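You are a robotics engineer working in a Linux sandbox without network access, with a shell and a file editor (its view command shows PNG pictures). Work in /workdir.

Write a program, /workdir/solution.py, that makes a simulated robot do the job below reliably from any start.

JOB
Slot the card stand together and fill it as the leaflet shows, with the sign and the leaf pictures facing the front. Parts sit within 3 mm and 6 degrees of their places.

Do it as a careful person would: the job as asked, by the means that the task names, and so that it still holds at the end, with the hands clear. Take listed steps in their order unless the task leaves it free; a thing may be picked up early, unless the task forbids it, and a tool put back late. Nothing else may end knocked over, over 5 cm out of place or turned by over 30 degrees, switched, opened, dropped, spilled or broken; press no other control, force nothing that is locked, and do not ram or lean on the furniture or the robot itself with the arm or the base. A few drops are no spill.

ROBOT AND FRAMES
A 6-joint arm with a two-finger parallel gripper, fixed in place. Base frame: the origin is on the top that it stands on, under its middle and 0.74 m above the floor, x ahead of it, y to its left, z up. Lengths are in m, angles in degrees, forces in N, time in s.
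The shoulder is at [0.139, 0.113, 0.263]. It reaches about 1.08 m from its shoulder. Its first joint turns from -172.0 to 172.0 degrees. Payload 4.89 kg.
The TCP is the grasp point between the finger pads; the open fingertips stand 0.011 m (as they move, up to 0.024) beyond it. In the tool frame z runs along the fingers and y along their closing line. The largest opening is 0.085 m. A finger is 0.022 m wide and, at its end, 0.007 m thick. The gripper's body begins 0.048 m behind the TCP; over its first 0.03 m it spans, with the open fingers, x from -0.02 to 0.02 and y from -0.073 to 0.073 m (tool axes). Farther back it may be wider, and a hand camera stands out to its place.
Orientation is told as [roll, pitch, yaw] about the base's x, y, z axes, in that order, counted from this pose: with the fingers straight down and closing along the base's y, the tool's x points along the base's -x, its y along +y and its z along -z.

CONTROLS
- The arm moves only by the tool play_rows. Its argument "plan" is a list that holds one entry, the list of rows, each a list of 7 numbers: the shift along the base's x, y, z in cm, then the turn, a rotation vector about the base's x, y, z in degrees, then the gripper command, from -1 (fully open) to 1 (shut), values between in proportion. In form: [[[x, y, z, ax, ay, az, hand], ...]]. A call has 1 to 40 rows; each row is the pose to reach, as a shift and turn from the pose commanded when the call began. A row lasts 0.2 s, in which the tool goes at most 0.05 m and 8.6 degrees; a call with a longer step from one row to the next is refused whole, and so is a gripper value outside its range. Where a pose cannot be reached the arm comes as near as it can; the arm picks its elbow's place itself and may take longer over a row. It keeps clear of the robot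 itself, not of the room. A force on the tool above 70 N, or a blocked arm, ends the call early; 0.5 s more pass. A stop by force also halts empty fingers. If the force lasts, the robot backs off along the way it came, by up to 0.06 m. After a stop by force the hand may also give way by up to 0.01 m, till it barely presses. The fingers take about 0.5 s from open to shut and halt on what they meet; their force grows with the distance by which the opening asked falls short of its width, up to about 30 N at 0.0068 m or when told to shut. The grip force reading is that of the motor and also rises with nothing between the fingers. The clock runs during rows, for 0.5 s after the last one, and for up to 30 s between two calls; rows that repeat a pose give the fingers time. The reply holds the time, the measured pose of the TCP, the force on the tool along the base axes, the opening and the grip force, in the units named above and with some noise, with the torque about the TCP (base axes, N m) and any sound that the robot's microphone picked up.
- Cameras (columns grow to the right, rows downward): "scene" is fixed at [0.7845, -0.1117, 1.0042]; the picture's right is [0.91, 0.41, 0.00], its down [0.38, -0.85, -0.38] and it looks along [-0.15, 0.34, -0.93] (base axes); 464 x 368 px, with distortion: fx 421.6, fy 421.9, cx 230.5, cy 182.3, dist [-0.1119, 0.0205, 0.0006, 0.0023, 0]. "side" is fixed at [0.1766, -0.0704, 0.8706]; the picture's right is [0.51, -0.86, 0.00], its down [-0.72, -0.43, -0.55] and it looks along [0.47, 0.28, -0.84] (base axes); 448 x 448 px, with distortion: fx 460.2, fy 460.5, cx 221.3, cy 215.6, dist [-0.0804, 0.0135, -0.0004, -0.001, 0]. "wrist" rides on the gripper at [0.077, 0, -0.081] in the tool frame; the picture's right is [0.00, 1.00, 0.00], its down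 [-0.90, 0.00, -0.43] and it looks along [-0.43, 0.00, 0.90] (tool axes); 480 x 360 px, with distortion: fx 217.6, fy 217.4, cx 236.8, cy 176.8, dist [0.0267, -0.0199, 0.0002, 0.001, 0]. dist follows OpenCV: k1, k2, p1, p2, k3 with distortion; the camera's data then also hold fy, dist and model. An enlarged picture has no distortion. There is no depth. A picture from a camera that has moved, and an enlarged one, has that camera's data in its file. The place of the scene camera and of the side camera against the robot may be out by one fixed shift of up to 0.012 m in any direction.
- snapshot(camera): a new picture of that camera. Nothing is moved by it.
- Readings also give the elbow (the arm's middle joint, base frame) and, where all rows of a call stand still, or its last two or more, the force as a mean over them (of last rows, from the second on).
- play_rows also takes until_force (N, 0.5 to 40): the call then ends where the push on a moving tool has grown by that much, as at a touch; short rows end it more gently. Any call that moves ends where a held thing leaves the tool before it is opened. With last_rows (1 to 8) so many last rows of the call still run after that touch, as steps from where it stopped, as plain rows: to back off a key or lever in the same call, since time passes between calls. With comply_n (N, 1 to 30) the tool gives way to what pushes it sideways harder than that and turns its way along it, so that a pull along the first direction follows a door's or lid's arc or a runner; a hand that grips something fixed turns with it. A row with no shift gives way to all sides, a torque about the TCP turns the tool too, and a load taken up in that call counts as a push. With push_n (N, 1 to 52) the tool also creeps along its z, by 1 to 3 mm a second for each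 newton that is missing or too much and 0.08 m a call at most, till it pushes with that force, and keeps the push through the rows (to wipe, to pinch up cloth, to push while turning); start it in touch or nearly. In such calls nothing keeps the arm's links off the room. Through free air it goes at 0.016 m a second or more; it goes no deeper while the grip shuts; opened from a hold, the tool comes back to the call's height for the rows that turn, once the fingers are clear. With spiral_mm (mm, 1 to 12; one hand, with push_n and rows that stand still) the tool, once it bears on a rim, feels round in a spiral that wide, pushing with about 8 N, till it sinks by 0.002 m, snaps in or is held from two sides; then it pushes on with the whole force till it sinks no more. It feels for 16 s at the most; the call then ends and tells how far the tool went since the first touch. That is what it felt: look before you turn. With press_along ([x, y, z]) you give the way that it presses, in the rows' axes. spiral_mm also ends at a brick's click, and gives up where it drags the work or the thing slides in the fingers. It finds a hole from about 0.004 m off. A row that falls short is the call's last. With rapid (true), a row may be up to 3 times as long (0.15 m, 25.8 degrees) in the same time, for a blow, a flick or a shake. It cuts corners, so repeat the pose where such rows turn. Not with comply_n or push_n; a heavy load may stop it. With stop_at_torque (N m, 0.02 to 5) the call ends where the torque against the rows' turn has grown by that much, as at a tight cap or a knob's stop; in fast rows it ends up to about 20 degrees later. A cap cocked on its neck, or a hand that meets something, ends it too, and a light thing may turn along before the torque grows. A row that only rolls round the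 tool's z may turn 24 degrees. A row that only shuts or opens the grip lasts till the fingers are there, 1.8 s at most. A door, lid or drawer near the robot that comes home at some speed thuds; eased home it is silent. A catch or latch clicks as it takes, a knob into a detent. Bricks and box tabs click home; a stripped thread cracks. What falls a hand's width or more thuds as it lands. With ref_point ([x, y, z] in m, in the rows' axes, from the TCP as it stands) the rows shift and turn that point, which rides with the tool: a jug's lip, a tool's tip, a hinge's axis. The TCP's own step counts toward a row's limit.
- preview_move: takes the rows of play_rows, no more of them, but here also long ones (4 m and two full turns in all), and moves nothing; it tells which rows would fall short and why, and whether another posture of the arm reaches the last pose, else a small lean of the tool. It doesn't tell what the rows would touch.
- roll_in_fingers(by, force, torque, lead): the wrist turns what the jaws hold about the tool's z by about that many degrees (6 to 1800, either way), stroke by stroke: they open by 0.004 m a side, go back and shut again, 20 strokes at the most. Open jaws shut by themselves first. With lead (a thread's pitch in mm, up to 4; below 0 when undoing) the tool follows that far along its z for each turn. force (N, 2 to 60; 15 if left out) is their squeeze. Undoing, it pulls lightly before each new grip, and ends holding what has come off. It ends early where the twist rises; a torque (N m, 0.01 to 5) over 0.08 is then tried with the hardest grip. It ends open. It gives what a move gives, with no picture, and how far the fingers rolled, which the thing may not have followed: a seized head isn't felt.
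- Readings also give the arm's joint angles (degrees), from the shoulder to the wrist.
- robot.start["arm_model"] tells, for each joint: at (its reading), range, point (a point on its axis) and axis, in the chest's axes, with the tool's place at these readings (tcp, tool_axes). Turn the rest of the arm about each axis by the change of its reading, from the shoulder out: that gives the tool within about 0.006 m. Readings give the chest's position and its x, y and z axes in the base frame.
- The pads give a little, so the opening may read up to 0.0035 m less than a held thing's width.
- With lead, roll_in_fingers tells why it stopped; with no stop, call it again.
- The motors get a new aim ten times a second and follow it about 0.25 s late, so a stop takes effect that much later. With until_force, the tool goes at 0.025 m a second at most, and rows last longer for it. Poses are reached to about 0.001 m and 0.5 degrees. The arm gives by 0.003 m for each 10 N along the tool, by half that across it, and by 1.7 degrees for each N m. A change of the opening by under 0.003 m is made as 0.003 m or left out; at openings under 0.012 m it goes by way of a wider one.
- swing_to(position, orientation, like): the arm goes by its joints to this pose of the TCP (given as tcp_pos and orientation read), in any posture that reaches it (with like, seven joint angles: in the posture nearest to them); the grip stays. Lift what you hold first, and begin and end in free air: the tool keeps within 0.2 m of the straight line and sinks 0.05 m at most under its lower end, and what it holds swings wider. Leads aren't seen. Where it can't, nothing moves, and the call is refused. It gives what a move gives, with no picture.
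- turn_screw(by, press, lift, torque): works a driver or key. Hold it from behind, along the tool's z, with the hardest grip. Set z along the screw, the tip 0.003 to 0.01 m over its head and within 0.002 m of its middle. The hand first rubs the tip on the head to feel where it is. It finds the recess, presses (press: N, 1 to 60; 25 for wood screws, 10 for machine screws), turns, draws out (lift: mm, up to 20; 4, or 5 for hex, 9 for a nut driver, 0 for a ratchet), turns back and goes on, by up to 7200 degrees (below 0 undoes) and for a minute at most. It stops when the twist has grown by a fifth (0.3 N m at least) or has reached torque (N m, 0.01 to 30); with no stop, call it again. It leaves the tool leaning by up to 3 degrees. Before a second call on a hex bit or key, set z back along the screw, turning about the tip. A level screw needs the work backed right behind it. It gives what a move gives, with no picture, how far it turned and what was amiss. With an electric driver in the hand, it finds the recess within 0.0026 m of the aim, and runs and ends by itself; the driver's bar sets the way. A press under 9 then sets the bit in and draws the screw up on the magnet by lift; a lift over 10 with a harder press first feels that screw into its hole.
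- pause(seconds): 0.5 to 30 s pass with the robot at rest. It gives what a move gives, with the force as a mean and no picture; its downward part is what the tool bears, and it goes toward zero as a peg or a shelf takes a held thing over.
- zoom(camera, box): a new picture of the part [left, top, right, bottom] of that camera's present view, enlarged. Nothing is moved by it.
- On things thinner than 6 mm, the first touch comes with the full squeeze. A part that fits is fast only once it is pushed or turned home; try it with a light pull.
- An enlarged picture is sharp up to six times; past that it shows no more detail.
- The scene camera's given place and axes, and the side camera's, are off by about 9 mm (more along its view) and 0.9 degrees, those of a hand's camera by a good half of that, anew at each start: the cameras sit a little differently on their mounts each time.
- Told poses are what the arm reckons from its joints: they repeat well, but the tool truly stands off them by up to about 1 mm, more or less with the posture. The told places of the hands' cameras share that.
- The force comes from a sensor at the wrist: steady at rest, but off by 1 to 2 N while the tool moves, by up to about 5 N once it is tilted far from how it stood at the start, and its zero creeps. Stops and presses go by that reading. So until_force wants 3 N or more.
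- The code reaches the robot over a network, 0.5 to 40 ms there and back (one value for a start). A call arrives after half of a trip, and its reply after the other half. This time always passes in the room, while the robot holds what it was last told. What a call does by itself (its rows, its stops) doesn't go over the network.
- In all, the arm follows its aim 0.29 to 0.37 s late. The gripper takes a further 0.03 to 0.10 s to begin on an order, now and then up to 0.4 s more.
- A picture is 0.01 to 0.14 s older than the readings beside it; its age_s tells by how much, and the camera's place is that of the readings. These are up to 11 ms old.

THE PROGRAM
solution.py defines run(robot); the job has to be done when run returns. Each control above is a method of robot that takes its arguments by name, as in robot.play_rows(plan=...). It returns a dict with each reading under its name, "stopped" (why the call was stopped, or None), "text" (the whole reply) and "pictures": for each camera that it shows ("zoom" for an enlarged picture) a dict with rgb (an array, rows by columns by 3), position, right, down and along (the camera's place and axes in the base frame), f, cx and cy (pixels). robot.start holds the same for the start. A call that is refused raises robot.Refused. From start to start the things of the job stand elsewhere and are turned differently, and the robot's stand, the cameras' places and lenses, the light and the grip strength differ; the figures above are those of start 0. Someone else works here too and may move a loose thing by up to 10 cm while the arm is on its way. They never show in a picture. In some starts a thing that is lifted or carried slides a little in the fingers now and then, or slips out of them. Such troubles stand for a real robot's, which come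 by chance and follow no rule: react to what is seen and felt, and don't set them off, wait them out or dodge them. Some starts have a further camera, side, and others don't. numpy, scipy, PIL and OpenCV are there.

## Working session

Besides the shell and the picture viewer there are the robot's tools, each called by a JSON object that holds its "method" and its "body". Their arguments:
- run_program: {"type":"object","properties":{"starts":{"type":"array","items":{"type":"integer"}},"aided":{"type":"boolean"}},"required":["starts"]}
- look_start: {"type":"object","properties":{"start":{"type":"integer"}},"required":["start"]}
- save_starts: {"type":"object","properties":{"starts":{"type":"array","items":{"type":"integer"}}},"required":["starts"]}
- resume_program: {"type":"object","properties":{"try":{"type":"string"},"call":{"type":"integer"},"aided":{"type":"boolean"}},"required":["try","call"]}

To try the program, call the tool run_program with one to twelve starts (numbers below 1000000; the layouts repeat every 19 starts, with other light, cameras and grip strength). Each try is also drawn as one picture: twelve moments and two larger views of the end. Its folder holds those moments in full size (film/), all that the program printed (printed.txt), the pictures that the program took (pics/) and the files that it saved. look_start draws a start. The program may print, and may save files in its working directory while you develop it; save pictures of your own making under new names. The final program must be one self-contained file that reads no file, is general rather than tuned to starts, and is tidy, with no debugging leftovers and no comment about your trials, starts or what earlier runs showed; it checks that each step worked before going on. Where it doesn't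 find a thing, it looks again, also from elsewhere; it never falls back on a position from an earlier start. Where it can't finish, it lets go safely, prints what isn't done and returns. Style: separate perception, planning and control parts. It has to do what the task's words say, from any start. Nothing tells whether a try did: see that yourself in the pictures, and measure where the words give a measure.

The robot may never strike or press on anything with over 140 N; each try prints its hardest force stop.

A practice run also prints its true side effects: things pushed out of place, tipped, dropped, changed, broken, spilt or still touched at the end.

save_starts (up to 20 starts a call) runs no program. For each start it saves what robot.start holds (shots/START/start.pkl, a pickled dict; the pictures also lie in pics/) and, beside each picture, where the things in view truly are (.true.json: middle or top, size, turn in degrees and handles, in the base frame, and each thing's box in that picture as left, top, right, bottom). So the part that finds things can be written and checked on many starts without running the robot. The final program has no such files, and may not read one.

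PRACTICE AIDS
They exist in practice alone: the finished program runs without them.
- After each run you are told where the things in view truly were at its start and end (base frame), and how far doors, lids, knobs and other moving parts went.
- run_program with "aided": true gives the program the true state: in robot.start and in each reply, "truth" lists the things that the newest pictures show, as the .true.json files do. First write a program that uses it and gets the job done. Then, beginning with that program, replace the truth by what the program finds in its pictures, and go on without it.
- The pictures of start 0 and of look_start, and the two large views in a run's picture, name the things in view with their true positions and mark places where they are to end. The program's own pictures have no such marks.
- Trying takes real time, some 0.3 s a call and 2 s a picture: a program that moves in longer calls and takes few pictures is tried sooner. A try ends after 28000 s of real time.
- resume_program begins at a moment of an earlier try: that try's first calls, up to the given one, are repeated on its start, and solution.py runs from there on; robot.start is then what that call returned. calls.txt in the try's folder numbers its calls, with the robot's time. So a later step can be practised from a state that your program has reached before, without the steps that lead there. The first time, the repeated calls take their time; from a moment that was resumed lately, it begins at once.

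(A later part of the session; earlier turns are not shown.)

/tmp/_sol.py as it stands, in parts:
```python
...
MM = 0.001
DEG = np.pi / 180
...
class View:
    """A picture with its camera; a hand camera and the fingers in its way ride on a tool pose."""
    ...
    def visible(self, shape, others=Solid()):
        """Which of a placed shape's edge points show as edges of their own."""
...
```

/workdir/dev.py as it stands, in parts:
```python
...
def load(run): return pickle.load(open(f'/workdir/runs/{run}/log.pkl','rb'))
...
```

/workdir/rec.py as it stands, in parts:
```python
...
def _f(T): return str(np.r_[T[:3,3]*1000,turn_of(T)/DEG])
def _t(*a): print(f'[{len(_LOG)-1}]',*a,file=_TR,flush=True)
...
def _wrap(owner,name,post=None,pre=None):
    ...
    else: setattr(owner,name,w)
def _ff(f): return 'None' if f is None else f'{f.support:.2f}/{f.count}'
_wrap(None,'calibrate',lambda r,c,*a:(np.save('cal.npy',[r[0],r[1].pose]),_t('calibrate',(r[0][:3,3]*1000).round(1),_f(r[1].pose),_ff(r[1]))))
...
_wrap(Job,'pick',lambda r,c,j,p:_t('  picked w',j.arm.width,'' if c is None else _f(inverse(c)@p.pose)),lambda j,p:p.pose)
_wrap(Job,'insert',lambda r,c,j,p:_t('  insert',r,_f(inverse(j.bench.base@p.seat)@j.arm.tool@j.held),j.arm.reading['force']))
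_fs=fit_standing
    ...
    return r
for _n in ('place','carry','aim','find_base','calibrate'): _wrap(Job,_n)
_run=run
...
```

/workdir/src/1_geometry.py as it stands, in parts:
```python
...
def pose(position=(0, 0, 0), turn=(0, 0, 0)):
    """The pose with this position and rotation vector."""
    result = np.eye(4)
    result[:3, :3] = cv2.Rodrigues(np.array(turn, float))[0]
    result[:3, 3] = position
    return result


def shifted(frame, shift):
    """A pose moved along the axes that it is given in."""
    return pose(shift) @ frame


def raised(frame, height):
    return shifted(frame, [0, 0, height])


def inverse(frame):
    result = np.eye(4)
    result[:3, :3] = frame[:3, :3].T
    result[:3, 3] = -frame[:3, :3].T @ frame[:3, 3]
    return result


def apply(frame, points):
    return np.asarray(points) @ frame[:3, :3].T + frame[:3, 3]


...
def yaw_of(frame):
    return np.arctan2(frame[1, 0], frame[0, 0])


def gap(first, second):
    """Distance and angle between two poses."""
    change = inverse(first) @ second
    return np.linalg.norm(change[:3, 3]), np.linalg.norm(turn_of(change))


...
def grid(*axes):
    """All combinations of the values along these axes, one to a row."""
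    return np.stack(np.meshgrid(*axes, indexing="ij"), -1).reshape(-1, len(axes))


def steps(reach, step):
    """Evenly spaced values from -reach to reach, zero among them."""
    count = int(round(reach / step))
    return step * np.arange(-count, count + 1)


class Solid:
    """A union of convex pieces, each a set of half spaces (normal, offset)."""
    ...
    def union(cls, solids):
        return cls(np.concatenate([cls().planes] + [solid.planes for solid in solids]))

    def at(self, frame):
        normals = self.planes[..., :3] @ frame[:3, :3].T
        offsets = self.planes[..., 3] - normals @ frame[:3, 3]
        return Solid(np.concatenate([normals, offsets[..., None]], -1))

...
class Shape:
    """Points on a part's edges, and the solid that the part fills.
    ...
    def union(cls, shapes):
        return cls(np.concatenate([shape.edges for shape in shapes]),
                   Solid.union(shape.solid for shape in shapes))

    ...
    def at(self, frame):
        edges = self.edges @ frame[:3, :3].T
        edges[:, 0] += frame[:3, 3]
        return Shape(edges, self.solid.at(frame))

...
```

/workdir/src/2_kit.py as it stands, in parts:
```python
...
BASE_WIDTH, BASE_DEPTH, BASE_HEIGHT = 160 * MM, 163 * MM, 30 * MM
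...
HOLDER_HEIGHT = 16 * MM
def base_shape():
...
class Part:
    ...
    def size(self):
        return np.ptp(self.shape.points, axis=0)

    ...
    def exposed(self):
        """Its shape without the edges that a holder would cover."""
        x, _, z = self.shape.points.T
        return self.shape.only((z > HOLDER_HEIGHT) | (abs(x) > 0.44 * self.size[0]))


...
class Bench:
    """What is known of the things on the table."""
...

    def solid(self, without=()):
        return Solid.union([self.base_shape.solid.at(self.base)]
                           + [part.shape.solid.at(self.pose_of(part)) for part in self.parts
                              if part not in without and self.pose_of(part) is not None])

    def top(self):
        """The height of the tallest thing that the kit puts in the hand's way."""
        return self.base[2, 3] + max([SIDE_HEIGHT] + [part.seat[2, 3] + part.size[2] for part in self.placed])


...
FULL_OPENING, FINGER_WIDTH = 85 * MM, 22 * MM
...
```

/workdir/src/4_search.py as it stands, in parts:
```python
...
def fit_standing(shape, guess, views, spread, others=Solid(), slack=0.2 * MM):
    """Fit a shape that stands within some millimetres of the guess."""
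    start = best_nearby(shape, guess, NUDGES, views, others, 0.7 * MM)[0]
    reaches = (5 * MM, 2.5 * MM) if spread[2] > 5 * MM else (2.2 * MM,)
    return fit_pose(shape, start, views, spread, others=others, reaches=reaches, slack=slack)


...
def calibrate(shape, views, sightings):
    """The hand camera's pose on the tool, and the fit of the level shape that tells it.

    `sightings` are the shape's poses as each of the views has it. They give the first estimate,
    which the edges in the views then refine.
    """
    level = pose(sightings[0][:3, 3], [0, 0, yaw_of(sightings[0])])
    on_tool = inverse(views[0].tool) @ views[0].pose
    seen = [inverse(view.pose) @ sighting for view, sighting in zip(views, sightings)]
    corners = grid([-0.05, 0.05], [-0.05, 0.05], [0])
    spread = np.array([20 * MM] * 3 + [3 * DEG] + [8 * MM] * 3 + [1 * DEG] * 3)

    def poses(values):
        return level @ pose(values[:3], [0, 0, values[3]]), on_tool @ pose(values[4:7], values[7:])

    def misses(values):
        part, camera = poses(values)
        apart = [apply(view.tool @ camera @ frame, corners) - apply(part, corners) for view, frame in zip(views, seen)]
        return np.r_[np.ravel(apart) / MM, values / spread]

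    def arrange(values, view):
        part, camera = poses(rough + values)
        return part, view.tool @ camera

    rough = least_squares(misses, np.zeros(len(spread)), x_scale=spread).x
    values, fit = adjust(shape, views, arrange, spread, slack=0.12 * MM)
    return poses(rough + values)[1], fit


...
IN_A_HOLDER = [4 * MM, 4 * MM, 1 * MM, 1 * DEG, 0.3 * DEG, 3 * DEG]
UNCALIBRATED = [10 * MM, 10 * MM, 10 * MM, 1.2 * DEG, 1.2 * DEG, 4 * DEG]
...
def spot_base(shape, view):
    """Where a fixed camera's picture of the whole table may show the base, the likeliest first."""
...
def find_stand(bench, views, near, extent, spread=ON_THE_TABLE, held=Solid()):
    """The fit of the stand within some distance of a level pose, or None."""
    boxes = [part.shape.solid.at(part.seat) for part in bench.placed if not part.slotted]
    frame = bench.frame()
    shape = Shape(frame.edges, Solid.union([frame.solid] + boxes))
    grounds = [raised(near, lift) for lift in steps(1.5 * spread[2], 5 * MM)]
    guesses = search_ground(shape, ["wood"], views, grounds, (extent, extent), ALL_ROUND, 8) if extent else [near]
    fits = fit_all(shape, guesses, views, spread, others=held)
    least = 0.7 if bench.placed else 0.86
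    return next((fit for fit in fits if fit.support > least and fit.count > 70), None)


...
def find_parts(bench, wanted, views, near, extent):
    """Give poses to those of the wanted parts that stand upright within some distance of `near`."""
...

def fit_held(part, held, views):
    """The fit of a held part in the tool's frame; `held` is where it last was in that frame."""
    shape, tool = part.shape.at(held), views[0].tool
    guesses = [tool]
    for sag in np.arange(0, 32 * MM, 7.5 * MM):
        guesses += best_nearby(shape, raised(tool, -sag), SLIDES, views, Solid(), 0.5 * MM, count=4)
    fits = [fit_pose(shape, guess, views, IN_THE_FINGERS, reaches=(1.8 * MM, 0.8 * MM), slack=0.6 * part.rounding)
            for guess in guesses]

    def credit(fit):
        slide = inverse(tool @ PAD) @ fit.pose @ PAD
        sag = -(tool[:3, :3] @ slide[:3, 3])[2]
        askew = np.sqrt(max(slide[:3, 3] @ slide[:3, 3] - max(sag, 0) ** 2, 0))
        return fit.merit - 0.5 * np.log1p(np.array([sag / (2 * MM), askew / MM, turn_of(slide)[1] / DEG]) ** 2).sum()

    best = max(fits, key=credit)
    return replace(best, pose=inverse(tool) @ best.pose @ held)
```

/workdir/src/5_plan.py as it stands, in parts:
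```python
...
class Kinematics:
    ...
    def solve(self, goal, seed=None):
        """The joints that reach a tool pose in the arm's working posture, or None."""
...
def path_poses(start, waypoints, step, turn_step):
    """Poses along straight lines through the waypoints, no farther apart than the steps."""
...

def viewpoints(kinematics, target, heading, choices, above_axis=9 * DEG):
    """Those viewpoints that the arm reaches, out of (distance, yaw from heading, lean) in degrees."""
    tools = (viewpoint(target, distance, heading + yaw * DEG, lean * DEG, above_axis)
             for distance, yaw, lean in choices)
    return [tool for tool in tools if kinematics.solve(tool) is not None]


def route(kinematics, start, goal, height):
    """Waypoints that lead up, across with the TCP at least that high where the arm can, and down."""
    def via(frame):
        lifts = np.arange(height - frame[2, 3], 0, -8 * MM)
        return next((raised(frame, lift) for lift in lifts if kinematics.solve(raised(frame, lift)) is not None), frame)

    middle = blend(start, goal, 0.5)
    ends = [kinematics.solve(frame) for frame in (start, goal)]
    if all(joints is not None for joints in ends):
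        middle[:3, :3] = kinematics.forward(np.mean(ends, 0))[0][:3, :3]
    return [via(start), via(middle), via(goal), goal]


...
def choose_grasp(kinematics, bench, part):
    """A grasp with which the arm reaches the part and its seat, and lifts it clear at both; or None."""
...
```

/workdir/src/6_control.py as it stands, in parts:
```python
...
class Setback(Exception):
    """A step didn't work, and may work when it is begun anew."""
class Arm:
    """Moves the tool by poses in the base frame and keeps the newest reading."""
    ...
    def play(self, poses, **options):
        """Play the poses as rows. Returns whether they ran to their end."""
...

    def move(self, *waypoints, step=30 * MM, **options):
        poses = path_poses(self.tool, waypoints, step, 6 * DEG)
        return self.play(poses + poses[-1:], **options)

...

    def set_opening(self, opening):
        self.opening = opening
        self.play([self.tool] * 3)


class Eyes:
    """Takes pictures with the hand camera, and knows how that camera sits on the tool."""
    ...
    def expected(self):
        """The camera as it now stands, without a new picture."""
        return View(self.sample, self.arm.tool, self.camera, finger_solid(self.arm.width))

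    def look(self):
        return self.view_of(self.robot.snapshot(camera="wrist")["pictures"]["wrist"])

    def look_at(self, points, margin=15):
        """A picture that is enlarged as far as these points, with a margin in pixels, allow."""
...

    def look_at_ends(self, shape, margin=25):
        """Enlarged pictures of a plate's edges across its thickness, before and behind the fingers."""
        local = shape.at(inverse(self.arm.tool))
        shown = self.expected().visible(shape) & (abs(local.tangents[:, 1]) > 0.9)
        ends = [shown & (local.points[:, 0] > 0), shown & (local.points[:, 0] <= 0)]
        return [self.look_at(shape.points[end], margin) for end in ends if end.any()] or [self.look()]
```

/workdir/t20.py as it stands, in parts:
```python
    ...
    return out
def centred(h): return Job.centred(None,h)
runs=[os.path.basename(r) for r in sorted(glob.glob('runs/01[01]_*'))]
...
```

View /workdir/pics/o.png

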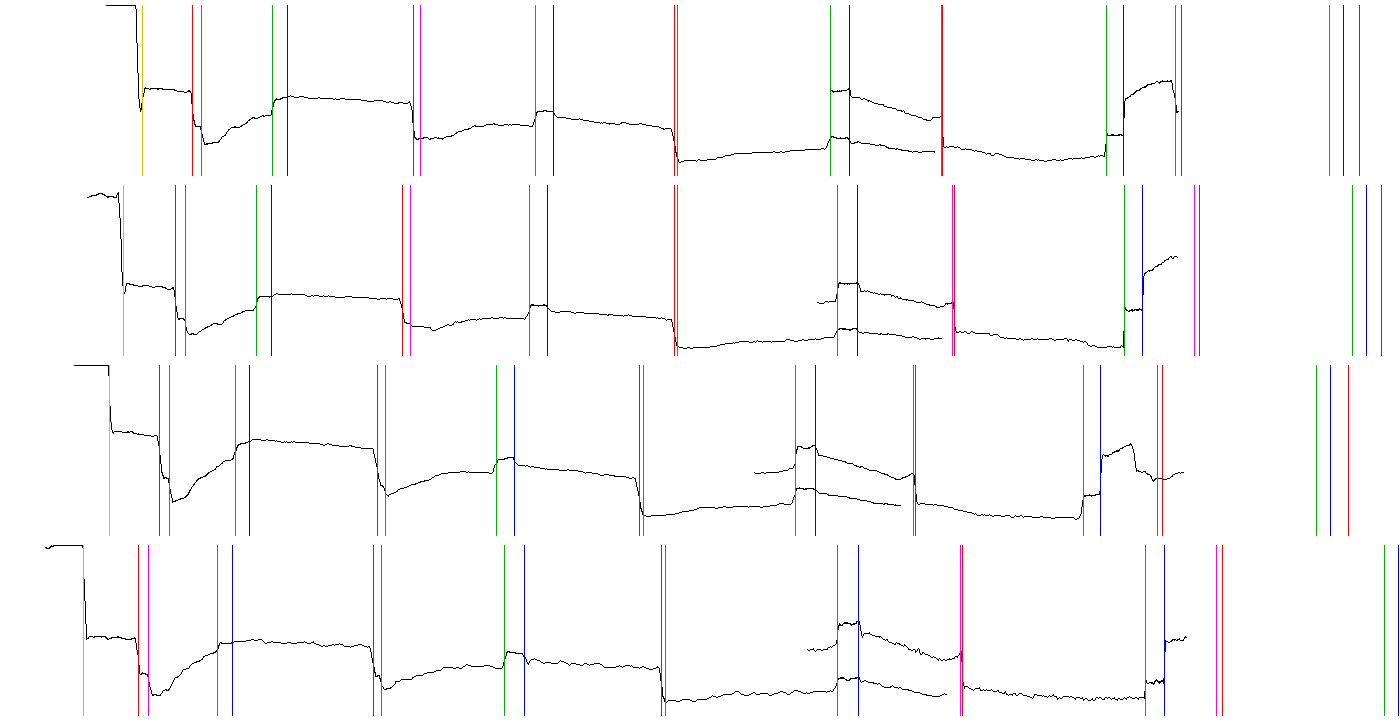

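```bash
cd /workdir && python - <<'E'
p='src/6_control.py'; s=open(p).read()
a=s.index('    def move(self'); b=s.index('    def set_opening')
s=s[:a]+'''    def move(self, *waypoints, step=30 * MM):
        """Move through free air."""
        poses = path_poses(self.tool, waypoints, step, 6 * DEG)
        if not self.play(poses + poses[-1:]):
            raise Setback(self.reading["stopped"])

    def feel(self, goal, force, step=4 * MM):
        """Move slowly toward a pose. Returns whether the tool met something on the way."""
        poses = path_poses(self.tool, [goal], step, 3 * DEG)
        return not self.play(poses + poses[-1:], until_force=force)

    def travel(self, goal, height):
        self.move(*route(self.kinematics, self.tool, goal, height))
        if gap(self.tool, goal)[0] > 10 * MM:
            raise Setback("the arm fell short of its goal")

'''+s[b:]
a=s.index('    def look_at_ends')
s=s[:a]+'''    def look_at_ends(self, shape):
        """Enlarged pictures of a held plate's ends, with room for it to have slid in the fingers."""
        local = shape.at(inverse(self.arm.tool))
        shown = self.expected().visible(shape) & (local.directions == 1)
        ends = [shape.points[shown & side] for side in (local.points[:, 0] > 0, local.points[:, 0] <= 0)]
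        return [self.look_at(np.vstack([end, end - [0, 0, 20 * MM]]), 28) for end in ends if len(end)] or [self.look()]
'''
open(p,'w').write(s)

p='src/2_kit.py'; s=open(p).read()
s+='''

def pinched(held):
    """A part's pose in the tool's frame once the pads have squared it up and centred it."""
    axis = held[:3, abs(held[1, :3]).argmax()]
    result = held.copy()
    result[:3, :3] = pose(turn=np.cross(axis * np.sign(axis[1]), [0, 1, 0]))[:3, :3] @ held[:3, :3]
    result[1, 3] = 0
    return result
'''
s=s.replace('''    def solid(self, without=()):''','''    def stand(self):
        """The same with the boxes on it as well, which hide some of its edges."""
        frame = self.frame()
        boxes = [part.shape.solid.at(part.seat) for part in self.placed if not part.slotted]
        return Shape(frame.edges, Solid.union([frame.solid] + boxes))

    def solid(self, without=()):''')
open(p,'w').write(s)

p='src/4_search.py'; s=open(p).read()
s=s.replace('''    boxes = [part.shape.solid.at(part.seat) for part in bench.placed if not part.slotted]
    frame = bench.frame()
    shape = Shape(frame.edges, Solid.union([frame.solid] + boxes))
''','''    shape = bench.stand()
''')
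s=s.replace('''def fit_held(part, held, views):''','''def fit_seated(part, seat, view, others):
    """The fit of a part that was let go at its seat, and may have stuck above it."""
    lifts = np.arange(0, 14 * MM, 4 * MM)
    fits = [fit_standing(part.shape, raised(seat, lift), [view], IN_A_HOLDER, others, part.rounding) for lift in lifts]
    return max(fits, key=lambda fit: fit.merit + 3 * (gap(fit.pose, seat)[0] < 2 * MM))


def fit_held(part, held, views):''')
open(p,'w').write(s)
E
cat > src/7_job.py <<'E'


# ======================================================================================
# Control: the job
# ======================================================================================

class Job:
    ATTEMPTS = 8
    CALIBRATION_VIEWS = [(0.27, 0, 0), (0.27, 0, 25), (0.27, 90, 25), (0.24, 90, -10), (0.27, 45, 20)]
    LOOKOUTS = [(-0.24, -0.02), (0.24, -0.02), (0, -0.15), (-0.45, 0), (0.4, 0), (-0.25, -0.25), (0.25, -0.25)]
    PUSHES = [(0, 10), (0, 16), (2 * MM, 10), (-2 * MM, 10)]

    def __init__(self, robot):
        self.robot = robot
        self.arm = Arm(robot)
        self.eyes = Eyes(robot, self.arm)
        self.bench = Bench()
        self.home = self.arm.tool
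        self.load = None  # the part in the fingers
        self.held = None  # its pose in the tool's frame

    def hanging(self):
        """How far the load reaches below the TCP."""
        if self.load is None:
            return 0
        return self.arm.tool[2, 3] - apply(self.arm.tool @ self.held, self.load.shape.points)[:, 2].min()

    def clear_height(self):
        """The TCP's height at which the hand and its load pass over the kit."""
        return self.bench.top() + max(self.hanging() + 35 * MM, 55 * MM)

    def go(self, goal):
        self.arm.travel(goal, self.clear_height())

    def viewpoints(self, target, choices):
        return viewpoints(self.arm.kinematics, target, yaw_of(self.bench.base), choices)

    def load_solid(self):
        return Solid() if self.load is None else self.load.shape.solid.at(self.arm.tool @ self.held)

    # Finding things

    def likely_spots(self):
        """Places to look for the base: those that the fixed cameras suggest, then all in reach."""
        for camera in ("scene", "side"):
            if camera in self.robot.start["pictures"]:
                picture = self.robot.snapshot(camera=camera)["pictures"][camera]
                yield from (spot[:3, 3] for spot in spot_base(self.bench.base_shape, View(picture)))
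        for radius, heading in grid([0.72, 0.47], steps(60 * DEG, 20 * DEG)):
            yield np.array([radius * np.cos(heading), radius * np.sin(heading), 10 * MM])

    def find_base(self):
        for spot in self.likely_spots():
            heading = np.arctan2(spot[1], spot[0])
            for tool in viewpoints(self.arm.kinematics, spot, heading, [(0.36, 0, 10), (0.36, 0, 25)])[:1]:
                self.arm.travel(tool, 0.34)
                fit = find_stand(self.bench, [self.eyes.look()], pose(spot), 0.15, UNCALIBRATED)
                if fit:
                    self.bench.base = levelled(fit.pose)
                    return
        raise Setback("the base wasn't found")

    def calibrate(self):
        """Find how the hand camera sits by looking at the base from several sides."""
        bench, sightings, views = self.bench, [], []
        for tool in self.viewpoints(apply(bench.base, [0, 0, BASE_HEIGHT]), self.CALIBRATION_VIEWS):
            self.go(tool)
            view = self.eyes.look_at(apply(bench.base, bench.base_shape.points), margin=22)
            fit = find_stand(bench, [view], bench.base, 0.04, UNCALIBRATED)
            if not fit:
                raise Setback("the base wasn't where it had been")
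            sightings.append(fit.pose)
            views.append(view)
        if len(views) < 3:
            raise Setback("the base is out of reach")
        camera, fit = calibrate(bench.base_shape, views, sightings)
        if fit.support < 0.9:
            raise Setback("the views of the base don't agree")
        self.eyes.camera, bench.base = camera, fit.pose

    def look_around(self, place):
        """Two views from different sides of the table around a level pose."""
        views = []
        for yaws in ((75, 60, 45, 30), (5, -20)):
            choices = [(0.36 + self.hanging(), yaw, lean) for yaw in yaws for lean in (10, 22, 32)]
            for tool in self.viewpoints(apply(place, [0, 0, 0.04]), choices)[:1]:
                self.go(tool)
                views.append(self.eyes.look_at(apply(place, grid([-0.15, 0.15], [-0.14, 0.14], [0.05])), margin=0))
        return views

    def search(self, wanted, hints=()):
        """Find loose parts: first around the hinted positions, then all round the base."""
        bench = self.bench
        places = [shifted(bench.base, [*(hint - bench.base[:3, 3])[:2], 0]) for hint in hints]
        for part in wanted:
            part.pose = None
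        for place in places + [bench.base @ pose([x, y, 0]) for x, y in self.LOOKOUTS]:
            missing = [part for part in wanted if part.pose is None]
            if missing:
                find_parts(bench, missing, self.look_around(place), place, 0.2)

    def survey(self):
        self.find_base()
        self.calibrate()
        self.search(self.bench.parts)

    def sight_stand(self):
        """Measure the stand from where the hand is; if it has been moved, look around for it."""
        bench = self.bench
        view = self.eyes.look_at(apply(bench.base, bench.frame().points), margin=8)
        fit = find_stand(bench, [view], bench.base, 0, held=self.load_solid())
        if fit:
            bench.base = levelled(fit.pose)
            return
        fit = find_stand(bench, self.look_around(bench.base), bench.base, 0.16)
        if fit:
            bench.base = levelled(fit.pose)
        raise Setback("the stand wasn't where it had been")

    # Handling one part

    def holds(self):
        return self.load is not None and -3.5 * MM < self.arm.width - self.load.size[1] < 2 * MM

    def pick(self, part):
        arm, bench = self.arm, self.bench
        if part.pose is None:
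            self.search([part])
        if part.pose is None:
            raise Setback(f"the {part.name} wasn't found")
        grasp = choose_grasp(arm.kinematics, bench, part)
        if grasp is None:
            raise Setback(f"the {part.name} is out of reach")
        arm.opening = part.size[1] + 24 * MM
        self.go(raised(part.pose @ grasp, 65 * MM))
        views = [self.eyes.look_at(apply(part.pose, part.exposed.points))]
        fit = fit_standing(part.exposed, part.pose, views, IN_A_HOLDER, bench.solid(without=[part]), part.rounding)
        if fit.support < 0.6:
            self.search([part], [part.pose[:3, 3]])
            raise Setback(f"the {part.name} wasn't where it had been")
        part.pose = fit.pose
        goal = part.pose @ grasp
        arm.move(raised(goal, 45 * MM))
        if arm.feel(raised(goal, 6 * MM), 8, step=5 * MM):
            arm.move(raised(goal, 65 * MM))
            self.search([part], [part.pose[:3, 3]])
            raise Setback(f"the fingers met something at the {part.name}")
        arm.move(goal)
        arm.set_opening(0)
        self.load, self.held = part, pinched(inverse(arm.tool) @ part.pose)
        if not self.holds():
            raise Setback(f"the fingers missed the {part.name}")
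        arm.move(raised(arm.tool, HOLDER_HEIGHT + 8 * MM), step=8 * MM)

    def let_go(self):
        arm = self.arm
        arm.set_opening(min(arm.width + 10 * MM, FULL_OPENING))
        self.load = None
        arm.move(raised(arm.tool, 60 * MM))

    def seat_tool(self):
        """The tool's pose at which the load is in its seat."""
        return self.bench.base @ self.load.seat @ inverse(self.held)

    def measure_load(self):
        views = self.eyes.look_at_ends(self.load.shape.at(self.arm.tool @ self.held))
        fit = fit_held(self.load, self.held, views)
        if fit.support > 0.6:
            self.held = fit.pose

    def carry(self):
        """Bring the load over its seat, and measure it and the stand from the same spot."""
        arm = self.arm
        hover = self.load.entry + 35 * MM
        self.go(lifted(arm.kinematics, raised(self.seat_tool(), hover), self.clear_height()))
        if arm.tool[2, 3] > self.seat_tool()[2, 3] + hover + 20 * MM:
            self.sight_stand()
            arm.move(raised(self.seat_tool(), hover))
        self.measure_load()
        self.sight_stand()

    def insert(self):
        """Lower the load until it bears. Where that is too high, push harder, then a little aside."""
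        arm, part, goal = self.arm, self.load, self.seat_tool()
        for above in (12, 7, 4, 2.5):
            if arm.feel(raised(goal, part.entry + above * MM), 8, step=5 * MM):
                break
        for aside, force in self.PUSHES:
            target = shifted(goal, aside * (self.bench.base @ part.seat)[:3, 0])
            if aside:
                arm.feel(raised(target, arm.tool[2, 3] - goal[2, 3] + 3 * MM), 8)
            if not self.holds():
                raise Setback(f"the {part.name} slipped out")
            bears = arm.feel(raised(target, -8 * MM), force, step=3 * MM)
            if bears and arm.tool[2, 3] < goal[2, 3] + 2 * MM:
                return
        arm.move(raised(arm.tool, part.entry), step=8 * MM)
        raise Setback(f"the {part.name} didn't go in")

    def confirm(self, part):
        """Look at a part that has been let go, and count it as placed if it is in its seat."""
        bench = self.bench
        seat = bench.base @ part.seat
        view = self.eyes.look_at(apply(seat, part.shape.points))
        fit = fit_seated(part, seat, view, bench.solid(without=[part]))
        bench.placed.append(part)

    def install(self, part):
        if self.load is not None and not self.holds():
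            hints = [part.pose[:3, 3], self.arm.tool[:3, 3]]
            self.let_go()
            self.search([part], hints)
        if self.load is None:
            self.pick(part)
        self.carry()
        self.insert()
        self.let_go()
        self.confirm(part)

    def persist(self, step, *arguments):
        """Do a step, and begin it anew after each setback."""
        for left in reversed(range(self.ATTEMPTS)):
            try:
                return step(*arguments)
            except (Setback, self.robot.Refused) as setback:
                if not left or "wasn't found" in str(setback):
                    raise
                print(f"Trying again: {setback}")

    def run(self):
        self.persist(self.survey)
        for part in self.bench.parts:
            self.persist(self.install, part)
        self.go(self.home)


def run(robot):
    try:
        Job(robot).run()
    except Setback as setback:
        print("Not done:", setback)
E
python - <<'E'
p='/workdir/src/5_plan.py'; s=open(p).read()
s=s.replace('''

def viewpoints(kin''','''
def viewpoints(kin''')
s=s.replace('''def route(kinematics, start, goal, height):
    """Waypoints that lead up, across with the TCP at least that high where the arm can, and down."""
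    def via(frame):
        lifts = np.arange(height - frame[2, 3], 0, -8 * MM)
        return next((raised(frame, lift) for lift in lifts if kinematics.solve(raised(frame, lift)) is not None), frame)

''','''def lifted(kinematics, tool, height):
    """A tool pose raised to at least that height, or as far as the arm reaches."""
    tools = (raised(tool, lift) for lift in np.arange(height - tool[2, 3], 0, -8 * MM))
    return next((higher for higher in tools if kinematics.solve(higher) is not None), tool)


def route(kinematics, start, goal, height):
    """Waypoints that lead up, across at that height, and down."""
''')
s=s.replace("    return [via(start), via(middle), via(goal), goal]","    return [lifted(kinematics, tool, height) for tool in (start, middle, goal)] + [goal]")
open(p,'w').write(s)
p='/workdir/src/1_geometry.py'; s=open(p).read()
s=s.replace('''def gap(first''','''def levelled(frame):
    return pose(frame[:3, 3], [0, 0, yaw_of(frame)])


def gap(first''')
open(p,'w').write(s)
p='/workdir/src/4_search.py'; s=open(p).read()
s=s.replace("level = pose(sightings[0][:3, 3], [0, 0, yaw_of(sightings[0])])","level = levelled(sightings[0])")
open(p,'w').write(s)
p='/workdir/rec.py'; s=open(p).read()
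s=s.replace("_wrap(Job,'insert',lambda r,c,j,p:_t('  insert',r,_f(inverse(j.bench.base@p.seat)@j.arm.tool@j.held),j.arm.reading['force']))",
"""_wrap(Job,'insert',lambda r,c,j:_t('  insert',len(_LOG)-c,_f(inverse(j.bench.base@j.load.seat)@j.arm.tool@j.held),j.arm.reading['force']),lambda j:len(_LOG))
_wrap(None,'fit_seated',lambda r,c,p,s,*a:_t('  seated',_ff(r),_f(inverse(s)@r.pose)))""")
s=s.replace("for _n in ('place','carry','aim','find_base','calibrate'): _wrap(Job,_n)","for _n in ('install','survey'): _wrap(Job,_n)")
s=s.replace("f'{f.support:.2f}/{f.count}'","f'{f.support:.2f}/{f.count}/{f.merit:.0f}'")
open(p,'w').write(s)
E
./build.sh rec.py; sed -i 's/def centred(h): return Job.centred(None,h)/centred=pinched/' t20.py
```

```text
1441 solution.py
```

{"method": "run_program", "body": {"starts": [13,15,12,19,20,21,22,23,24,25], "aided": true}}

```text
start 13: the program ran to its end; ended at 256 s after 116 calls; force stops 0; side effects: none; picture: runs/013_start13/film.png
truly, at the start (base frame, m): stand base middle [0.761, 0.22, 0.024], turned 0.0 degrees; stepped side middle [0.626, 0.198, 0.075], turned 0.0 degrees; stepped side middle [0.571, 0.198, 0.075], turned 0.0 degrees; sign rail middle [0.466, 0.072, 0.039], turned 0.0 degrees; plain rail middle [0.466, 0.132, 0.039], turned 0.0 degrees; plain rail middle [0.466, 0.192, 0.039], turned 0.0 degrees; plain rail middle [0.466, 0.252, 0.039], turned 0.0 degrees; plain rail middle [0.466, 0.312, 0.039], turned 0.0 degrees; red card box middle [1.066, 0.127, 0.048], turned 0.0 degrees; yellow card box middle [0.926, 0.257, 0.048], turned 0.0 degrees; green card box middle [0.926, 0.127, 0.048], turned 0.0 degrees; purple card box middle [1.066, 0.257, 0.048], turned 0.0 degrees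; felt pad middle [0.237, 0.177, 0.024], turned 0.0 degrees; red leaf blotter middle [0.237, 0.275, 0.024], turned 0.0 degrees; green leaf blotter middle [0.237, 0.373, 0.024], turned 0.0 degrees; wing nut middle [0.108, 0.18, 0.019], turned 90.0 degrees
truly, at the end (base frame, m): stand base middle [0.761, 0.22, 0.024], turned 0.0 degrees; stepped side middle [0.797, 0.227, 0.094], turned 0.0 degrees; stepped side middle [0.743, 0.233, 0.042], turned -88.0 degrees; sign rail middle [0.466, 0.072, 0.039], turned 0.0 degrees; plain rail middle [0.466, 0.132, 0.039], turned 0.0 degrees; plain rail middle [0.466, 0.192, 0.039], turned 0.0 degrees; plain rail middle [0.466, 0.252, 0.039], turned 0.0 degrees; plain rail middle [0.466, 0.312, 0.039], turned 0.0 degrees; red card box middle [1.066, 0.127, 0.048], turned 0.0 degrees; yellow card box middle [0.926, 0.257, 0.048], turned 0.0 degrees; green card box middle [0.926, 0.127, 0.048], turned 0.0 degrees; purple card box middle [1.066, 0.257, 0.048], turned 0.0 degrees; grey project board middle [0.761, 0.197, 0.014], turned 0.0 degrees
Trying again: stopped in row 14: the held thing left the tool; the commanded pose is now the measured one
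Not done: the left stepped side wasn't found
cpu 45 calls 117

start 15: the program ran to its end; ended at 310 s after 158 calls; force stops 0; side effects: none; picture: runs/013_start15/film.png
truly, at the start (base frame, m): stand base middle [0.764, 0.214, 0.024], turned -1.0 degrees; stepped side middle [0.629, 0.194, 0.075], turned -1.0 degrees; stepped side middle [0.574, 0.195, 0.075], turned -1.0 degrees; sign rail middle [0.466, 0.071, 0.039], turned -1.0 degrees; plain rail middle [0.467, 0.131, 0.039], turned -1.0 degrees; plain rail middle [0.469, 0.191, 0.039], turned -1.0 degrees; plain rail middle [0.47, 0.251, 0.039], turned -1.0 degrees; plain rail middle [0.471, 0.311, 0.039], turned -1.0 degrees; red card box middle [1.067, 0.113, 0.048], turned -1.0 degrees; yellow card box middle [0.93, 0.246, 0.048], turned -1.0 degrees; green card box middle [0.927, 0.117, 0.048], turned -1.0 degrees; purple card box middle [1.07, 0.243, 0.048], turned -1.0 degrees; red leaf blotter middle [0.237, 0.275, 0.024], turned 0.0 degrees; felt pad middle [0.237, 0.177, 0.024], turned 0.0 degrees; green leaf blotter middle [0.237, 0.373, 0.024], turned 0.0 degrees; wing nut middle [0.108, 0.18, 0.019], turned 90.0 degrees
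truly, at the end (base frame, m): stand base middle [0.764, 0.214, 0.024], turned -1.0 degrees; stepped side middle [0.801, 0.221, 0.094], turned -1.0 degrees; stepped side middle [0.728, 0.222, 0.094], turned -1.0 degrees; sign rail middle [0.764, 0.168, 0.07], turned -1.0 degrees; plain rail middle [0.467, 0.158, 0.026], turned 0.0 degrees; plain rail middle [0.469, 0.193, 0.039], turned -1.0 degrees; plain rail middle [0.47, 0.251, 0.039], turned -1.0 degrees; plain rail middle [0.471, 0.311, 0.039], turned -1.0 degrees; red card box middle [1.067, 0.113, 0.048], turned -1.0 degrees; yellow card box middle [0.93, 0.246, 0.048], turned -1.0 degrees; green card box middle [0.927, 0.117, 0.048], turned -1.0 degrees; purple card box middle [1.07, 0.243, 0.048], turned -1.0 degrees; grey project board middle [0.764, 0.19, 0.014], turned -1.0 degrees
Trying again: stopped in row 6: the held thing left the tool; the commanded pose is now the measured one
Not done: the plain rail 1 wasn't found
cpu 45 calls 159

start 12: the program ran to its end; ended at 479 s after 297 calls; force stops 0; side effects: none; picture: runs/013_start12/film.png
truly, at the start (base frame, m): stand base middle [0.76, 0.23, 0.024], turned 0.0 degrees; stepped side middle [0.625, 0.208, 0.075], turned 0.0 degrees; stepped side middle [0.57, 0.208, 0.075], turned 0.0 degrees; sign rail middle [0.465, 0.082, 0.039], turned 0.0 degrees; plain rail middle [0.465, 0.142, 0.039], turned 0.0 degrees; plain rail middle [0.465, 0.202, 0.039], turned 0.0 degrees; plain rail middle [0.465, 0.262, 0.039], turned 0.0 degrees; plain rail middle [0.465, 0.322, 0.039], turned 0.0 degrees; red card box middle [1.065, 0.137, 0.048], turned 0.0 degrees; yellow card box middle [0.925, 0.267, 0.048], turned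 0.0 degrees; green card box middle [0.925, 0.137, 0.048], turned 0.0 degrees; purple card box middle [1.065, 0.267, 0.048], turned 0.0 degrees; green leaf blotter middle [0.237, 0.373, 0.024], turned 0.0 degrees; red leaf blotter middle [0.237, 0.275, 0.024], turned 0.0 degrees; card stand leaflet middle [0.761, 0.518, 0.133], turned -1.0 degrees; leaf press leaflet middle [0.025, 0.564, 0.133], turned 0.0 degrees
truly, at the end (base frame, m): stand base middle [0.76, 0.23, 0.024], turned -1.0 degrees; stepped side middle [0.796, 0.237, 0.094], turned -1.0 degrees; stepped side middle [0.724, 0.237, 0.094], turned -1.0 degrees; sign rail middle [0.76, 0.184, 0.07], turned -1.0 degrees; plain rail middle [0.76, 0.21, 0.09], turned -1.0 degrees; plain rail middle [0.76, 0.236, 0.11], turned -1.0 degrees; plain rail middle [0.761, 0.262, 0.13], turned -1.0 degrees; plain rail middle [0.761, 0.288, 0.15], turned -1.0 degrees; red card box middle [0.759, 0.196, 0.119], turned -1.0 degrees; yellow card box middle [0.76, 0.222, 0.139], turned 0.0 degrees; green card box middle [0.76, 0.249, 0.159], turned -1.0 degrees; purple card box middle [0.759, 0.274, 0.179], turned -1.0 degrees; green leaf blotter middle [0.237, 0.373, 0.024], turned 0.0 degrees; red leaf blotter middle [0.237, 0.275, 0.024], turned 0.0 degrees; card stand leaflet middle [0.761, 0.518, 0.133], turned -1.0 degrees; leaf press leaflet middle [0.025, 0.564, 0.133], turned 0.0 degrees
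Trying again: the yellow card box didn't go in
cpu 53 calls 298

start 19: the program ran to its end; ended at 512 s after 299 calls; force stops 0; side effects: none; picture: runs/013_start19/film.png
truly, at the start (base frame, m): stand base middle [0.66, 0.23, 0.024], turned 0.0 degrees; stepped side middle [0.525, 0.208, 0.075], turned 0.0 degrees; stepped side middle [0.47, 0.208, 0.075], turned 0.0 degrees; sign rail middle [0.365, 0.082, 0.039], turned 0.0 degrees; plain rail middle [0.365, 0.142, 0.039], turned 0.0 degrees; plain rail middle [0.365, 0.202, 0.039], turned 0.0 degrees; plain rail middle [0.365, 0.262, 0.039], turned 0.0 degrees; plain rail middle [0.365, 0.322, 0.039], turned 0.0 degrees; red card box middle [0.965, 0.137, 0.048], turned 0.0 degrees; yellow card box middle [0.825, 0.267, 0.048], turned 0.0 degrees; green card box middle [0.825, 0.137, 0.048], turned 0.0 degrees; purple card box middle [0.965, 0.267, 0.048], turned 0.0 degrees; card stand leaflet middle [0.636, 0.524, 0.133], turned 8.0 degrees; green leaf blotter middle [0.137, 0.373, 0.024], turned 0.0 degrees; red leaf blotter middle [0.137, 0.275, 0.024], turned 0.0 degrees
truly, at the end (base frame, m): stand base middle [0.66, 0.23, 0.024], turned 0.0 degrees; stepped side middle [0.696, 0.238, 0.094], turned 0.0 degrees; stepped side middle [0.624, 0.238, 0.094], turned 0.0 degrees; sign rail middle [0.66, 0.185, 0.07], turned 0.0 degrees; plain rail middle [0.66, 0.21, 0.09], turned 0.0 degrees; plain rail middle [0.66, 0.236, 0.11], turned 0.0 degrees; plain rail middle [0.66, 0.263, 0.13], turned 0.0 degrees; plain rail middle [0.66, 0.289, 0.15], turned 0.0 degrees; red card box middle [0.66, 0.197, 0.119], turned 0.0 degrees; yellow card box middle [0.662, 0.223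, 0.139], turned -1.0 degrees; green card box middle [0.661, 0.249, 0.159], turned 0.0 degrees; purple card box middle [0.661, 0.275, 0.179], turned 0.0 degrees; card stand leaflet middle [0.636, 0.524, 0.133], turned 8.0 degrees; green leaf blotter middle [0.137, 0.373, 0.024], turned 0.0 degrees; red leaf blotter middle [0.137, 0.275, 0.024], turned 0.0 degrees
Trying again: the arm fell short of its goal
Trying again: the arm fell short of its goal
cpu 75 calls 300

start 20: the program ran to its end; ended at 449 s after 274 calls; force stops 0; side effects: none; picture: runs/013_start20/film.png
truly, at the start (base frame, m): stand base middle [0.76, 0.231, 0.024], turned 0.0 degrees; stepped side middle [0.625, 0.208, 0.075], turned 0.0 degrees; stepped side middle [0.57, 0.208, 0.075], turned 0.0 degrees; sign rail middle [0.465, 0.082, 0.039], turned 0.0 degrees; plain rail middle [0.465, 0.142, 0.039], turned 0.0 degrees; plain rail middle [0.465, 0.202, 0.039], turned 0.0 degrees; plain rail middle [0.465, 0.262, 0.039], turned 0.0 degrees; plain rail middle [0.465, 0.322, 0.039], turned 0.0 degrees; red card box middle [1.065, 0.137, 0.048], turned 0.0 degrees; yellow card box middle [0.925, 0.267, 0.048], turned 0.0 degrees; green card box middle [0.925, 0.137, 0.048], turned 0.0 degrees; purple card box middle [1.065, 0.267, 0.048], turned 0.0 degrees
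truly, at the end (base frame, m): stand base middle [0.761, 0.23, 0.024], turned 0.0 degrees; stepped side middle [0.797, 0.237, 0.094], turned 0.0 degrees; stepped side middle [0.725, 0.238, 0.094], turned 0.0 degrees; sign rail middle [0.76, 0.184, 0.07], turned 0.0 degrees; plain rail middle [0.761, 0.236, 0.11], turned 0.0 degrees; plain rail middle [0.761, 0.21, 0.09], turned 0.0 degrees; plain rail middle [0.761, 0.262, 0.13], turned 0.0 degrees; plain rail middle [0.761, 0.288, 0.15], turned 0.0 degrees; red card box middle [0.76, 0.198, 0.119], turned 0.0 degrees; yellow card box middle [0.761, 0.223, 0.139], turned 0.0 degrees; green card box middle [0.762, 0.248, 0.159], turned -1.0 degrees; purple card box middle [0.76, 0.275, 0.179], turned 0.0 degrees
cpu 44 calls 275

start 21: the program ran to its end; ended at 459 s after 278 calls; force stops 0; side effects: none; picture: runs/013_start21/film.png
truly, at the start (base frame, m): stand base middle [0.76, 0.23, 0.024], turned 0.0 degrees; stepped side middle [0.625, 0.208, 0.075], turned 0.0 degrees; stepped side middle [0.57, 0.208, 0.075], turned 0.0 degrees; sign rail middle [0.465, 0.082, 0.039], turned 0.0 degrees; plain rail middle [0.465, 0.142, 0.039], turned 0.0 degrees; plain rail middle [0.465, 0.202, 0.039], turned 0.0 degrees; plain rail middle [0.465, 0.262, 0.039], turned 0.0 degrees; plain rail middle [0.465, 0.322, 0.039], turned 0.0 degrees; red card box middle [1.065, 0.137, 0.048], turned 0.0 degrees; yellow card box middle [0.925, 0.267, 0.048], turned 0.0 degrees; green card box middle [0.925, 0.137, 0.048], turned 0.0 degrees; purple card box middle [1.065, 0.267, 0.048], turned 0.0 degrees; red leaf blotter middle [0.237, 0.275, 0.024], turned 0.0 degrees; green leaf blotter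 middle [0.237, 0.373, 0.024], turned 0.0 degrees; felt pad middle [0.237, 0.177, 0.024], turned 0.0 degrees; wing nut middle [0.108, 0.18, 0.019], turned 90.0 degrees
truly, at the end (base frame, m): stand base middle [0.76, 0.23, 0.024], turned 0.0 degrees; stepped side middle [0.796, 0.238, 0.094], turned 0.0 degrees; stepped side middle [0.724, 0.238, 0.094], turned 0.0 degrees; sign rail middle [0.76, 0.185, 0.07], turned 0.0 degrees; plain rail middle [0.76, 0.211, 0.09], turned 0.0 degrees; plain rail middle [0.76, 0.237, 0.11], turned 0.0 degrees; plain rail middle [0.76, 0.289, 0.15], turned 0.0 degrees; plain rail middle [0.76, 0.263, 0.13], turned 0.0 degrees; red card box middle [0.76, 0.198, 0.119], turned 0.0 degrees; yellow card box middle [0.759, 0.225, 0.139], turned 0.0 degrees; green card box middle [0.759, 0.251, 0.159], turned 0.0 degrees; purple card box middle [0.76, 0.276, 0.179], turned -1.0 degrees; red leaf blotter middle [0.237, 0.275, 0.024], turned 0.0 degrees; green leaf blotter middle [0.237, 0.373, 0.024], turned 0.0 degrees; felt pad middle [0.237, 0.177, 0.024], turned 0.0 degrees; wing nut middle [0.108, 0.18, 0.019], turned 90.0 degrees
cpu 46 calls 279

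start 22: the program ran to its end; ended at 473 s after 330 calls; force stops 0; side effects: stand cards1 is still touched; picture: runs/013_start22/film.png
truly, at the start (base frame, m): stand base middle [0.76, 0.231, 0.024], turned 0.0 degrees; stepped side middle [0.625, 0.208, 0.075], turned 0.0 degrees; stepped side middle [0.57, 0.208, 0.075], turned 0.0 degrees; sign rail middle [0.465, 0.082, 0.039], turned 0.0 degrees; plain rail middle [0.465, 0.142, 0.039], turned 0.0 degrees; plain rail middle [0.465, 0.202, 0.039], turned 0.0 degrees; plain rail middle [0.465, 0.262, 0.039], turned 0.0 degrees; plain rail middle [0.465, 0.322, 0.039], turned 0.0 degrees; red card box middle [1.065, 0.137, 0.048], turned 0.0 degrees; yellow card box middle [0.925, 0.267, 0.048], turned 0.0 degrees; green card box middle [0.925, 0.137, 0.048], turned 0.0 degrees; purple card box middle [1.065, 0.267, 0.048], turned 0.0 degrees; felt pad middle [0.237, 0.177, 0.024], turned 0.0 degrees; red leaf blotter middle [0.237, 0.275, 0.024], turned 0.0 degrees; green leaf blotter middle [0.237, 0.373, 0.024], turned 0.0 degrees; wing nut middle [0.108, 0.18, 0.019], turned 90.0 degrees
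truly, at the end (base frame, m): stand base middle [0.76, 0.23, 0.024], turned 0.0 degrees; stepped side middle [0.796, 0.237, 0.094], turned 0.0 degrees; stepped side middle [0.724, 0.237, 0.094], turned 0.0 degrees; sign rail middle [0.76, 0.184, 0.07], turned 0.0 degrees; plain rail middle [0.76, 0.21, 0.09], turned 0.0 degrees; plain rail middle [0.76, 0.236, 0.11], turned 0.0 degrees; plain rail middle [0.76, 0.262, 0.13], turned 0.0 degrees; plain rail middle [0.76, 0.288, 0.15], turned 0.0 degrees; red card box middle [0.76, 0.197, 0.119], turned 0.0 degrees; yellow card box middle [0.755, 0.223, 0.168], turned 0.0 degrees; green card box middle [0.925, 0.137, 0.048], turned 0.0 degrees; purple card box middle [1.065, 0.267, 0.048], turned 0.0 degrees; grey project board middle [0.76, 0.207, 0.014], turned 0.0 degrees; card stand leaflet middle [0.802, 0.512, 0.133], turned -1.0 degrees
Trying again: the yellow card box didn't go in
Trying again: the yellow card box didn't go in
Trying again: the yellow card box didn't go in
Trying again: the yellow card box didn't go in
Trying again: the yellow card box didn't go in
Trying again: the yellow card box didn't go in
Trying again: the yellow card box didn't go in
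Not done: the yellow card box didn't go in
cpu 48 calls 331

start 23: the program ran to its end; ended at 395 s after 249 calls; force stops 0; side effects: none; picture: runs/013_start23/film.png
truly, at the start (base frame, m): stand base middle [0.71, 0.23, 0.024], turned 0.0 degrees; stepped side middle [0.575, 0.208, 0.075], turned 0.0 degrees; stepped side middle [0.52, 0.208, 0.075], turned 0.0 degrees; sign rail middle [0.415, 0.082, 0.039], turned 0.0 degrees; plain rail middle [0.415, 0.142, 0.039], turned 0.0 degrees; plain rail middle [0.415, 0.202, 0.039], turned 0.0 degrees; plain rail middle [0.415, 0.262, 0.039], turned 0.0 degrees; plain rail middle [0.415, 0.322, 0.039], turned 0.0 degrees; red card box middle [1.015, 0.137, 0.048], turned 0.0 degrees; yellow card box middle [0.875, 0.267, 0.048], turned 0.0 degrees; green card box middle [0.875, 0.137, 0.048], turned 0.0 degrees; purple card box middle [1.015, 0.267, 0.048], turned 0.0 degrees; card stand leaflet middle [0.619, 0.513, 0.133], turned 0.0 degrees; green leaf blotter middle [0.187, 0.373, 0.024], turned 0.0 degrees; red leaf blotter middle [0.187, 0.275, 0.024], turned 0.0 degrees; felt pad middle [0.187, 0.177, 0.024], turned 0.0 degrees
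truly, at the end (base frame, m): stand base middle [0.71, 0.23, 0.024], turned 0.0 degrees; stepped side middle [0.746, 0.237, 0.094], turned 0.0 degrees; stepped side middle [0.674, 0.237, 0.094], turned 0.0 degrees; sign rail middle [0.71, 0.184, 0.07], turned 0.0 degrees; plain rail middle [0.71, 0.211, 0.09], turned 0.0 degrees; plain rail middle [0.71, 0.236, 0.11], turned 0.0 degrees; plain rail middle [0.71, 0.262, 0.13], turned 0.0 degrees; plain rail middle [0.71, 0.288, 0.15], turned 0.0 degrees; red card box middle [0.709, 0.197, 0.119], turned 0.0 degrees; yellow card box middle [0.709, 0.223, 0.139], turned 0.0 degrees; green card box middle [0.709, 0.249, 0.159], turned 0.0 degrees; purple card box middle [0.709, 0.275, 0.179], turned 0.0 degrees; card stand leaflet middle [0.619, 0.513, 0.133], turned 0.0 degrees; green leaf blotter middle [0.187, 0.373, 0.024], turned 0.0 degrees; red leaf blotter middle [0.187, 0.275, 0.024], turned 0.0 degrees; felt pad middle [0.187, 0.177, 0.024], turned 0.0 degrees
cpu 38 calls 250

start 24: the program ran to its end; ended at 505 s after 208 calls; force stops 0; side effects: none; picture: runs/013_start24/film.png
truly, at the start (base frame, m): stand base middle [0.63, -0.322, 0.024], turned -45.0 degrees; stepped side middle [0.518, -0.243, 0.075], turned -45.0 degrees; stepped side middle [0.479, -0.204, 0.075], turned -45.0 degrees; sign rail middle [0.316, -0.22, 0.039], turned -45.0 degrees; plain rail middle [0.358, -0.177, 0.039], turned -45.0 degrees; plain rail middle [0.4, -0.135, 0.039], turned -45.0 degrees; plain rail middle [0.443, -0.092, 0.039], turned -45.0 degrees; plain rail middle [0.485, -0.049, 0.039], turned -45.0 degrees; red card box middle [0.78, -0.603, 0.048], turned -45.0 degrees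; yellow card box middle [0.773, -0.412, 0.048], turned -45.0 degrees; green card box middle [0.681, -0.505, 0.048], turned -45.0 degrees; purple card box middle [0.872, -0.511, 0.048], turned -45.0 degrees; grey project board middle [0.613, -0.339, 0.014], turned -45.0 degrees
truly, at the end (base frame, m): stand base middle [0.63, -0.322, 0.024], turned -45.0 degrees; stepped side middle [0.518, -0.243, 0.075], turned -45.0 degrees; stepped side middle [0.479, -0.204, 0.075], turned -45.0 degrees; sign rail middle [0.316, -0.22, 0.039], turned -45.0 degrees; plain rail middle [0.358, -0.177, 0.039], turned -45.0 degrees; plain rail middle [0.4, -0.135, 0.039], turned -45.0 degrees; plain rail middle [0.443, -0.092, 0.039], turned -45.0 degrees; plain rail middle [0.485, -0.049, 0.039], turned -45.0 degrees; red card box middle [0.78, -0.603, 0.048], turned -45.0 degrees; yellow card box middle [0.773, -0.412, 0.048], turned -45.0 degrees; green card box middle [0.681, -0.505, 0.048], turned -45.0 degrees; purple card box middle [0.872, -0.511, 0.048], turned -45.0 degrees; felt pad middle [0.222, 0.028, 0.024], turned -45.0 degrees; red leaf blotter middle [0.291, 0.098, 0.024], turned -45.0 degrees; wing nut middle [0.133, 0.122, 0.019], turned 45.0 degrees; green leaf blotter middle [0.361, 0.167, 0.024], turned -45.0 degrees
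Trying again: the arm fell short of its goal
Trying again: the arm fell short of its goal
Trying again: the arm fell short of its goal
Trying again: the arm fell short of its goal
Trying again: the arm fell short of its goal
Trying again: the arm fell short of its goal
Trying again: the arm fell short of its goal
Not done: the arm fell short of its goal
cpu 136 calls 209

start 25: the program ran to its end; ended at 401 s after 249 calls; force stops 0; side effects: none; picture: runs/013_start25/film.png
truly, at the start (base frame, m): stand base middle [0.624, -0.316, 0.024], turned -44.0 degrees; stepped side middle [0.511, -0.239, 0.075], turned -44.0 degrees; stepped side middle [0.471, -0.201, 0.075], turned -44.0 degrees; sign rail middle [0.308, -0.22, 0.039], turned -44.0 degrees; plain rail middle [0.35, -0.176, 0.039], turned -44.0 degrees; plain rail middle [0.391, -0.133, 0.039], turned -44.0 degrees; plain rail middle [0.433, -0.09, 0.039], turned -44.0 degrees; plain rail middle [0.474, -0.046, 0.039], turned -44.0 degrees; red card box middle [0.78, -0.595, 0.048], turned -44.0 degrees; yellow card box middle [0.769, -0.404, 0.048], turned -44.0 degrees; green card box middle [0.679, -0.498, 0.048], turned -44.0 degrees; purple card box middle [0.87, -0.501, 0.048], turned -44.0 degrees; green leaf blotter middle [0.361, 0.167, 0.024], turned -45.0 degrees; red leaf blotter middle [0.291, 0.098, 0.024], turned -45.0 degrees; felt pad middle [0.222, 0.028, 0.024], turned -45.0 degrees
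truly, at the end (base frame, m): stand base middle [0.624, -0.316, 0.024], turned -44.0 degrees; stepped side middle [0.655, -0.336, 0.094], turned -44.0 degrees; stepped side middle [0.603, -0.286, 0.094], turned -44.0 degrees; sign rail middle [0.593, -0.35, 0.07], turned -44.0 degrees; plain rail middle [0.628, -0.312, 0.11], turned -44.0 degrees; plain rail middle [0.61, -0.331, 0.09], turned -44.0 degrees; plain rail middle [0.646, -0.293, 0.13], turned -44.0 degrees; plain rail middle [0.664, -0.275, 0.15], turned -44.0 degrees; red card box middle [0.6, -0.338, 0.119], turned -44.0 degrees; yellow card box middle [0.619, -0.321, 0.139], turned -44.0 degrees; green card box middle [0.636, -0.302, 0.159], turned -44.0 degrees; purple card box middle [0.655, -0.284, 0.179], turned -44.0 degrees; green leaf blotter middle [0.361, 0.167, 0.024], turned -45.0 degrees; red leaf blotter middle [0.291, 0.098, 0.024], turned -45.0 degrees; felt pad middle [0.222, 0.028, 0.024], turned -45.0 degrees
cpu 39 calls 250
```

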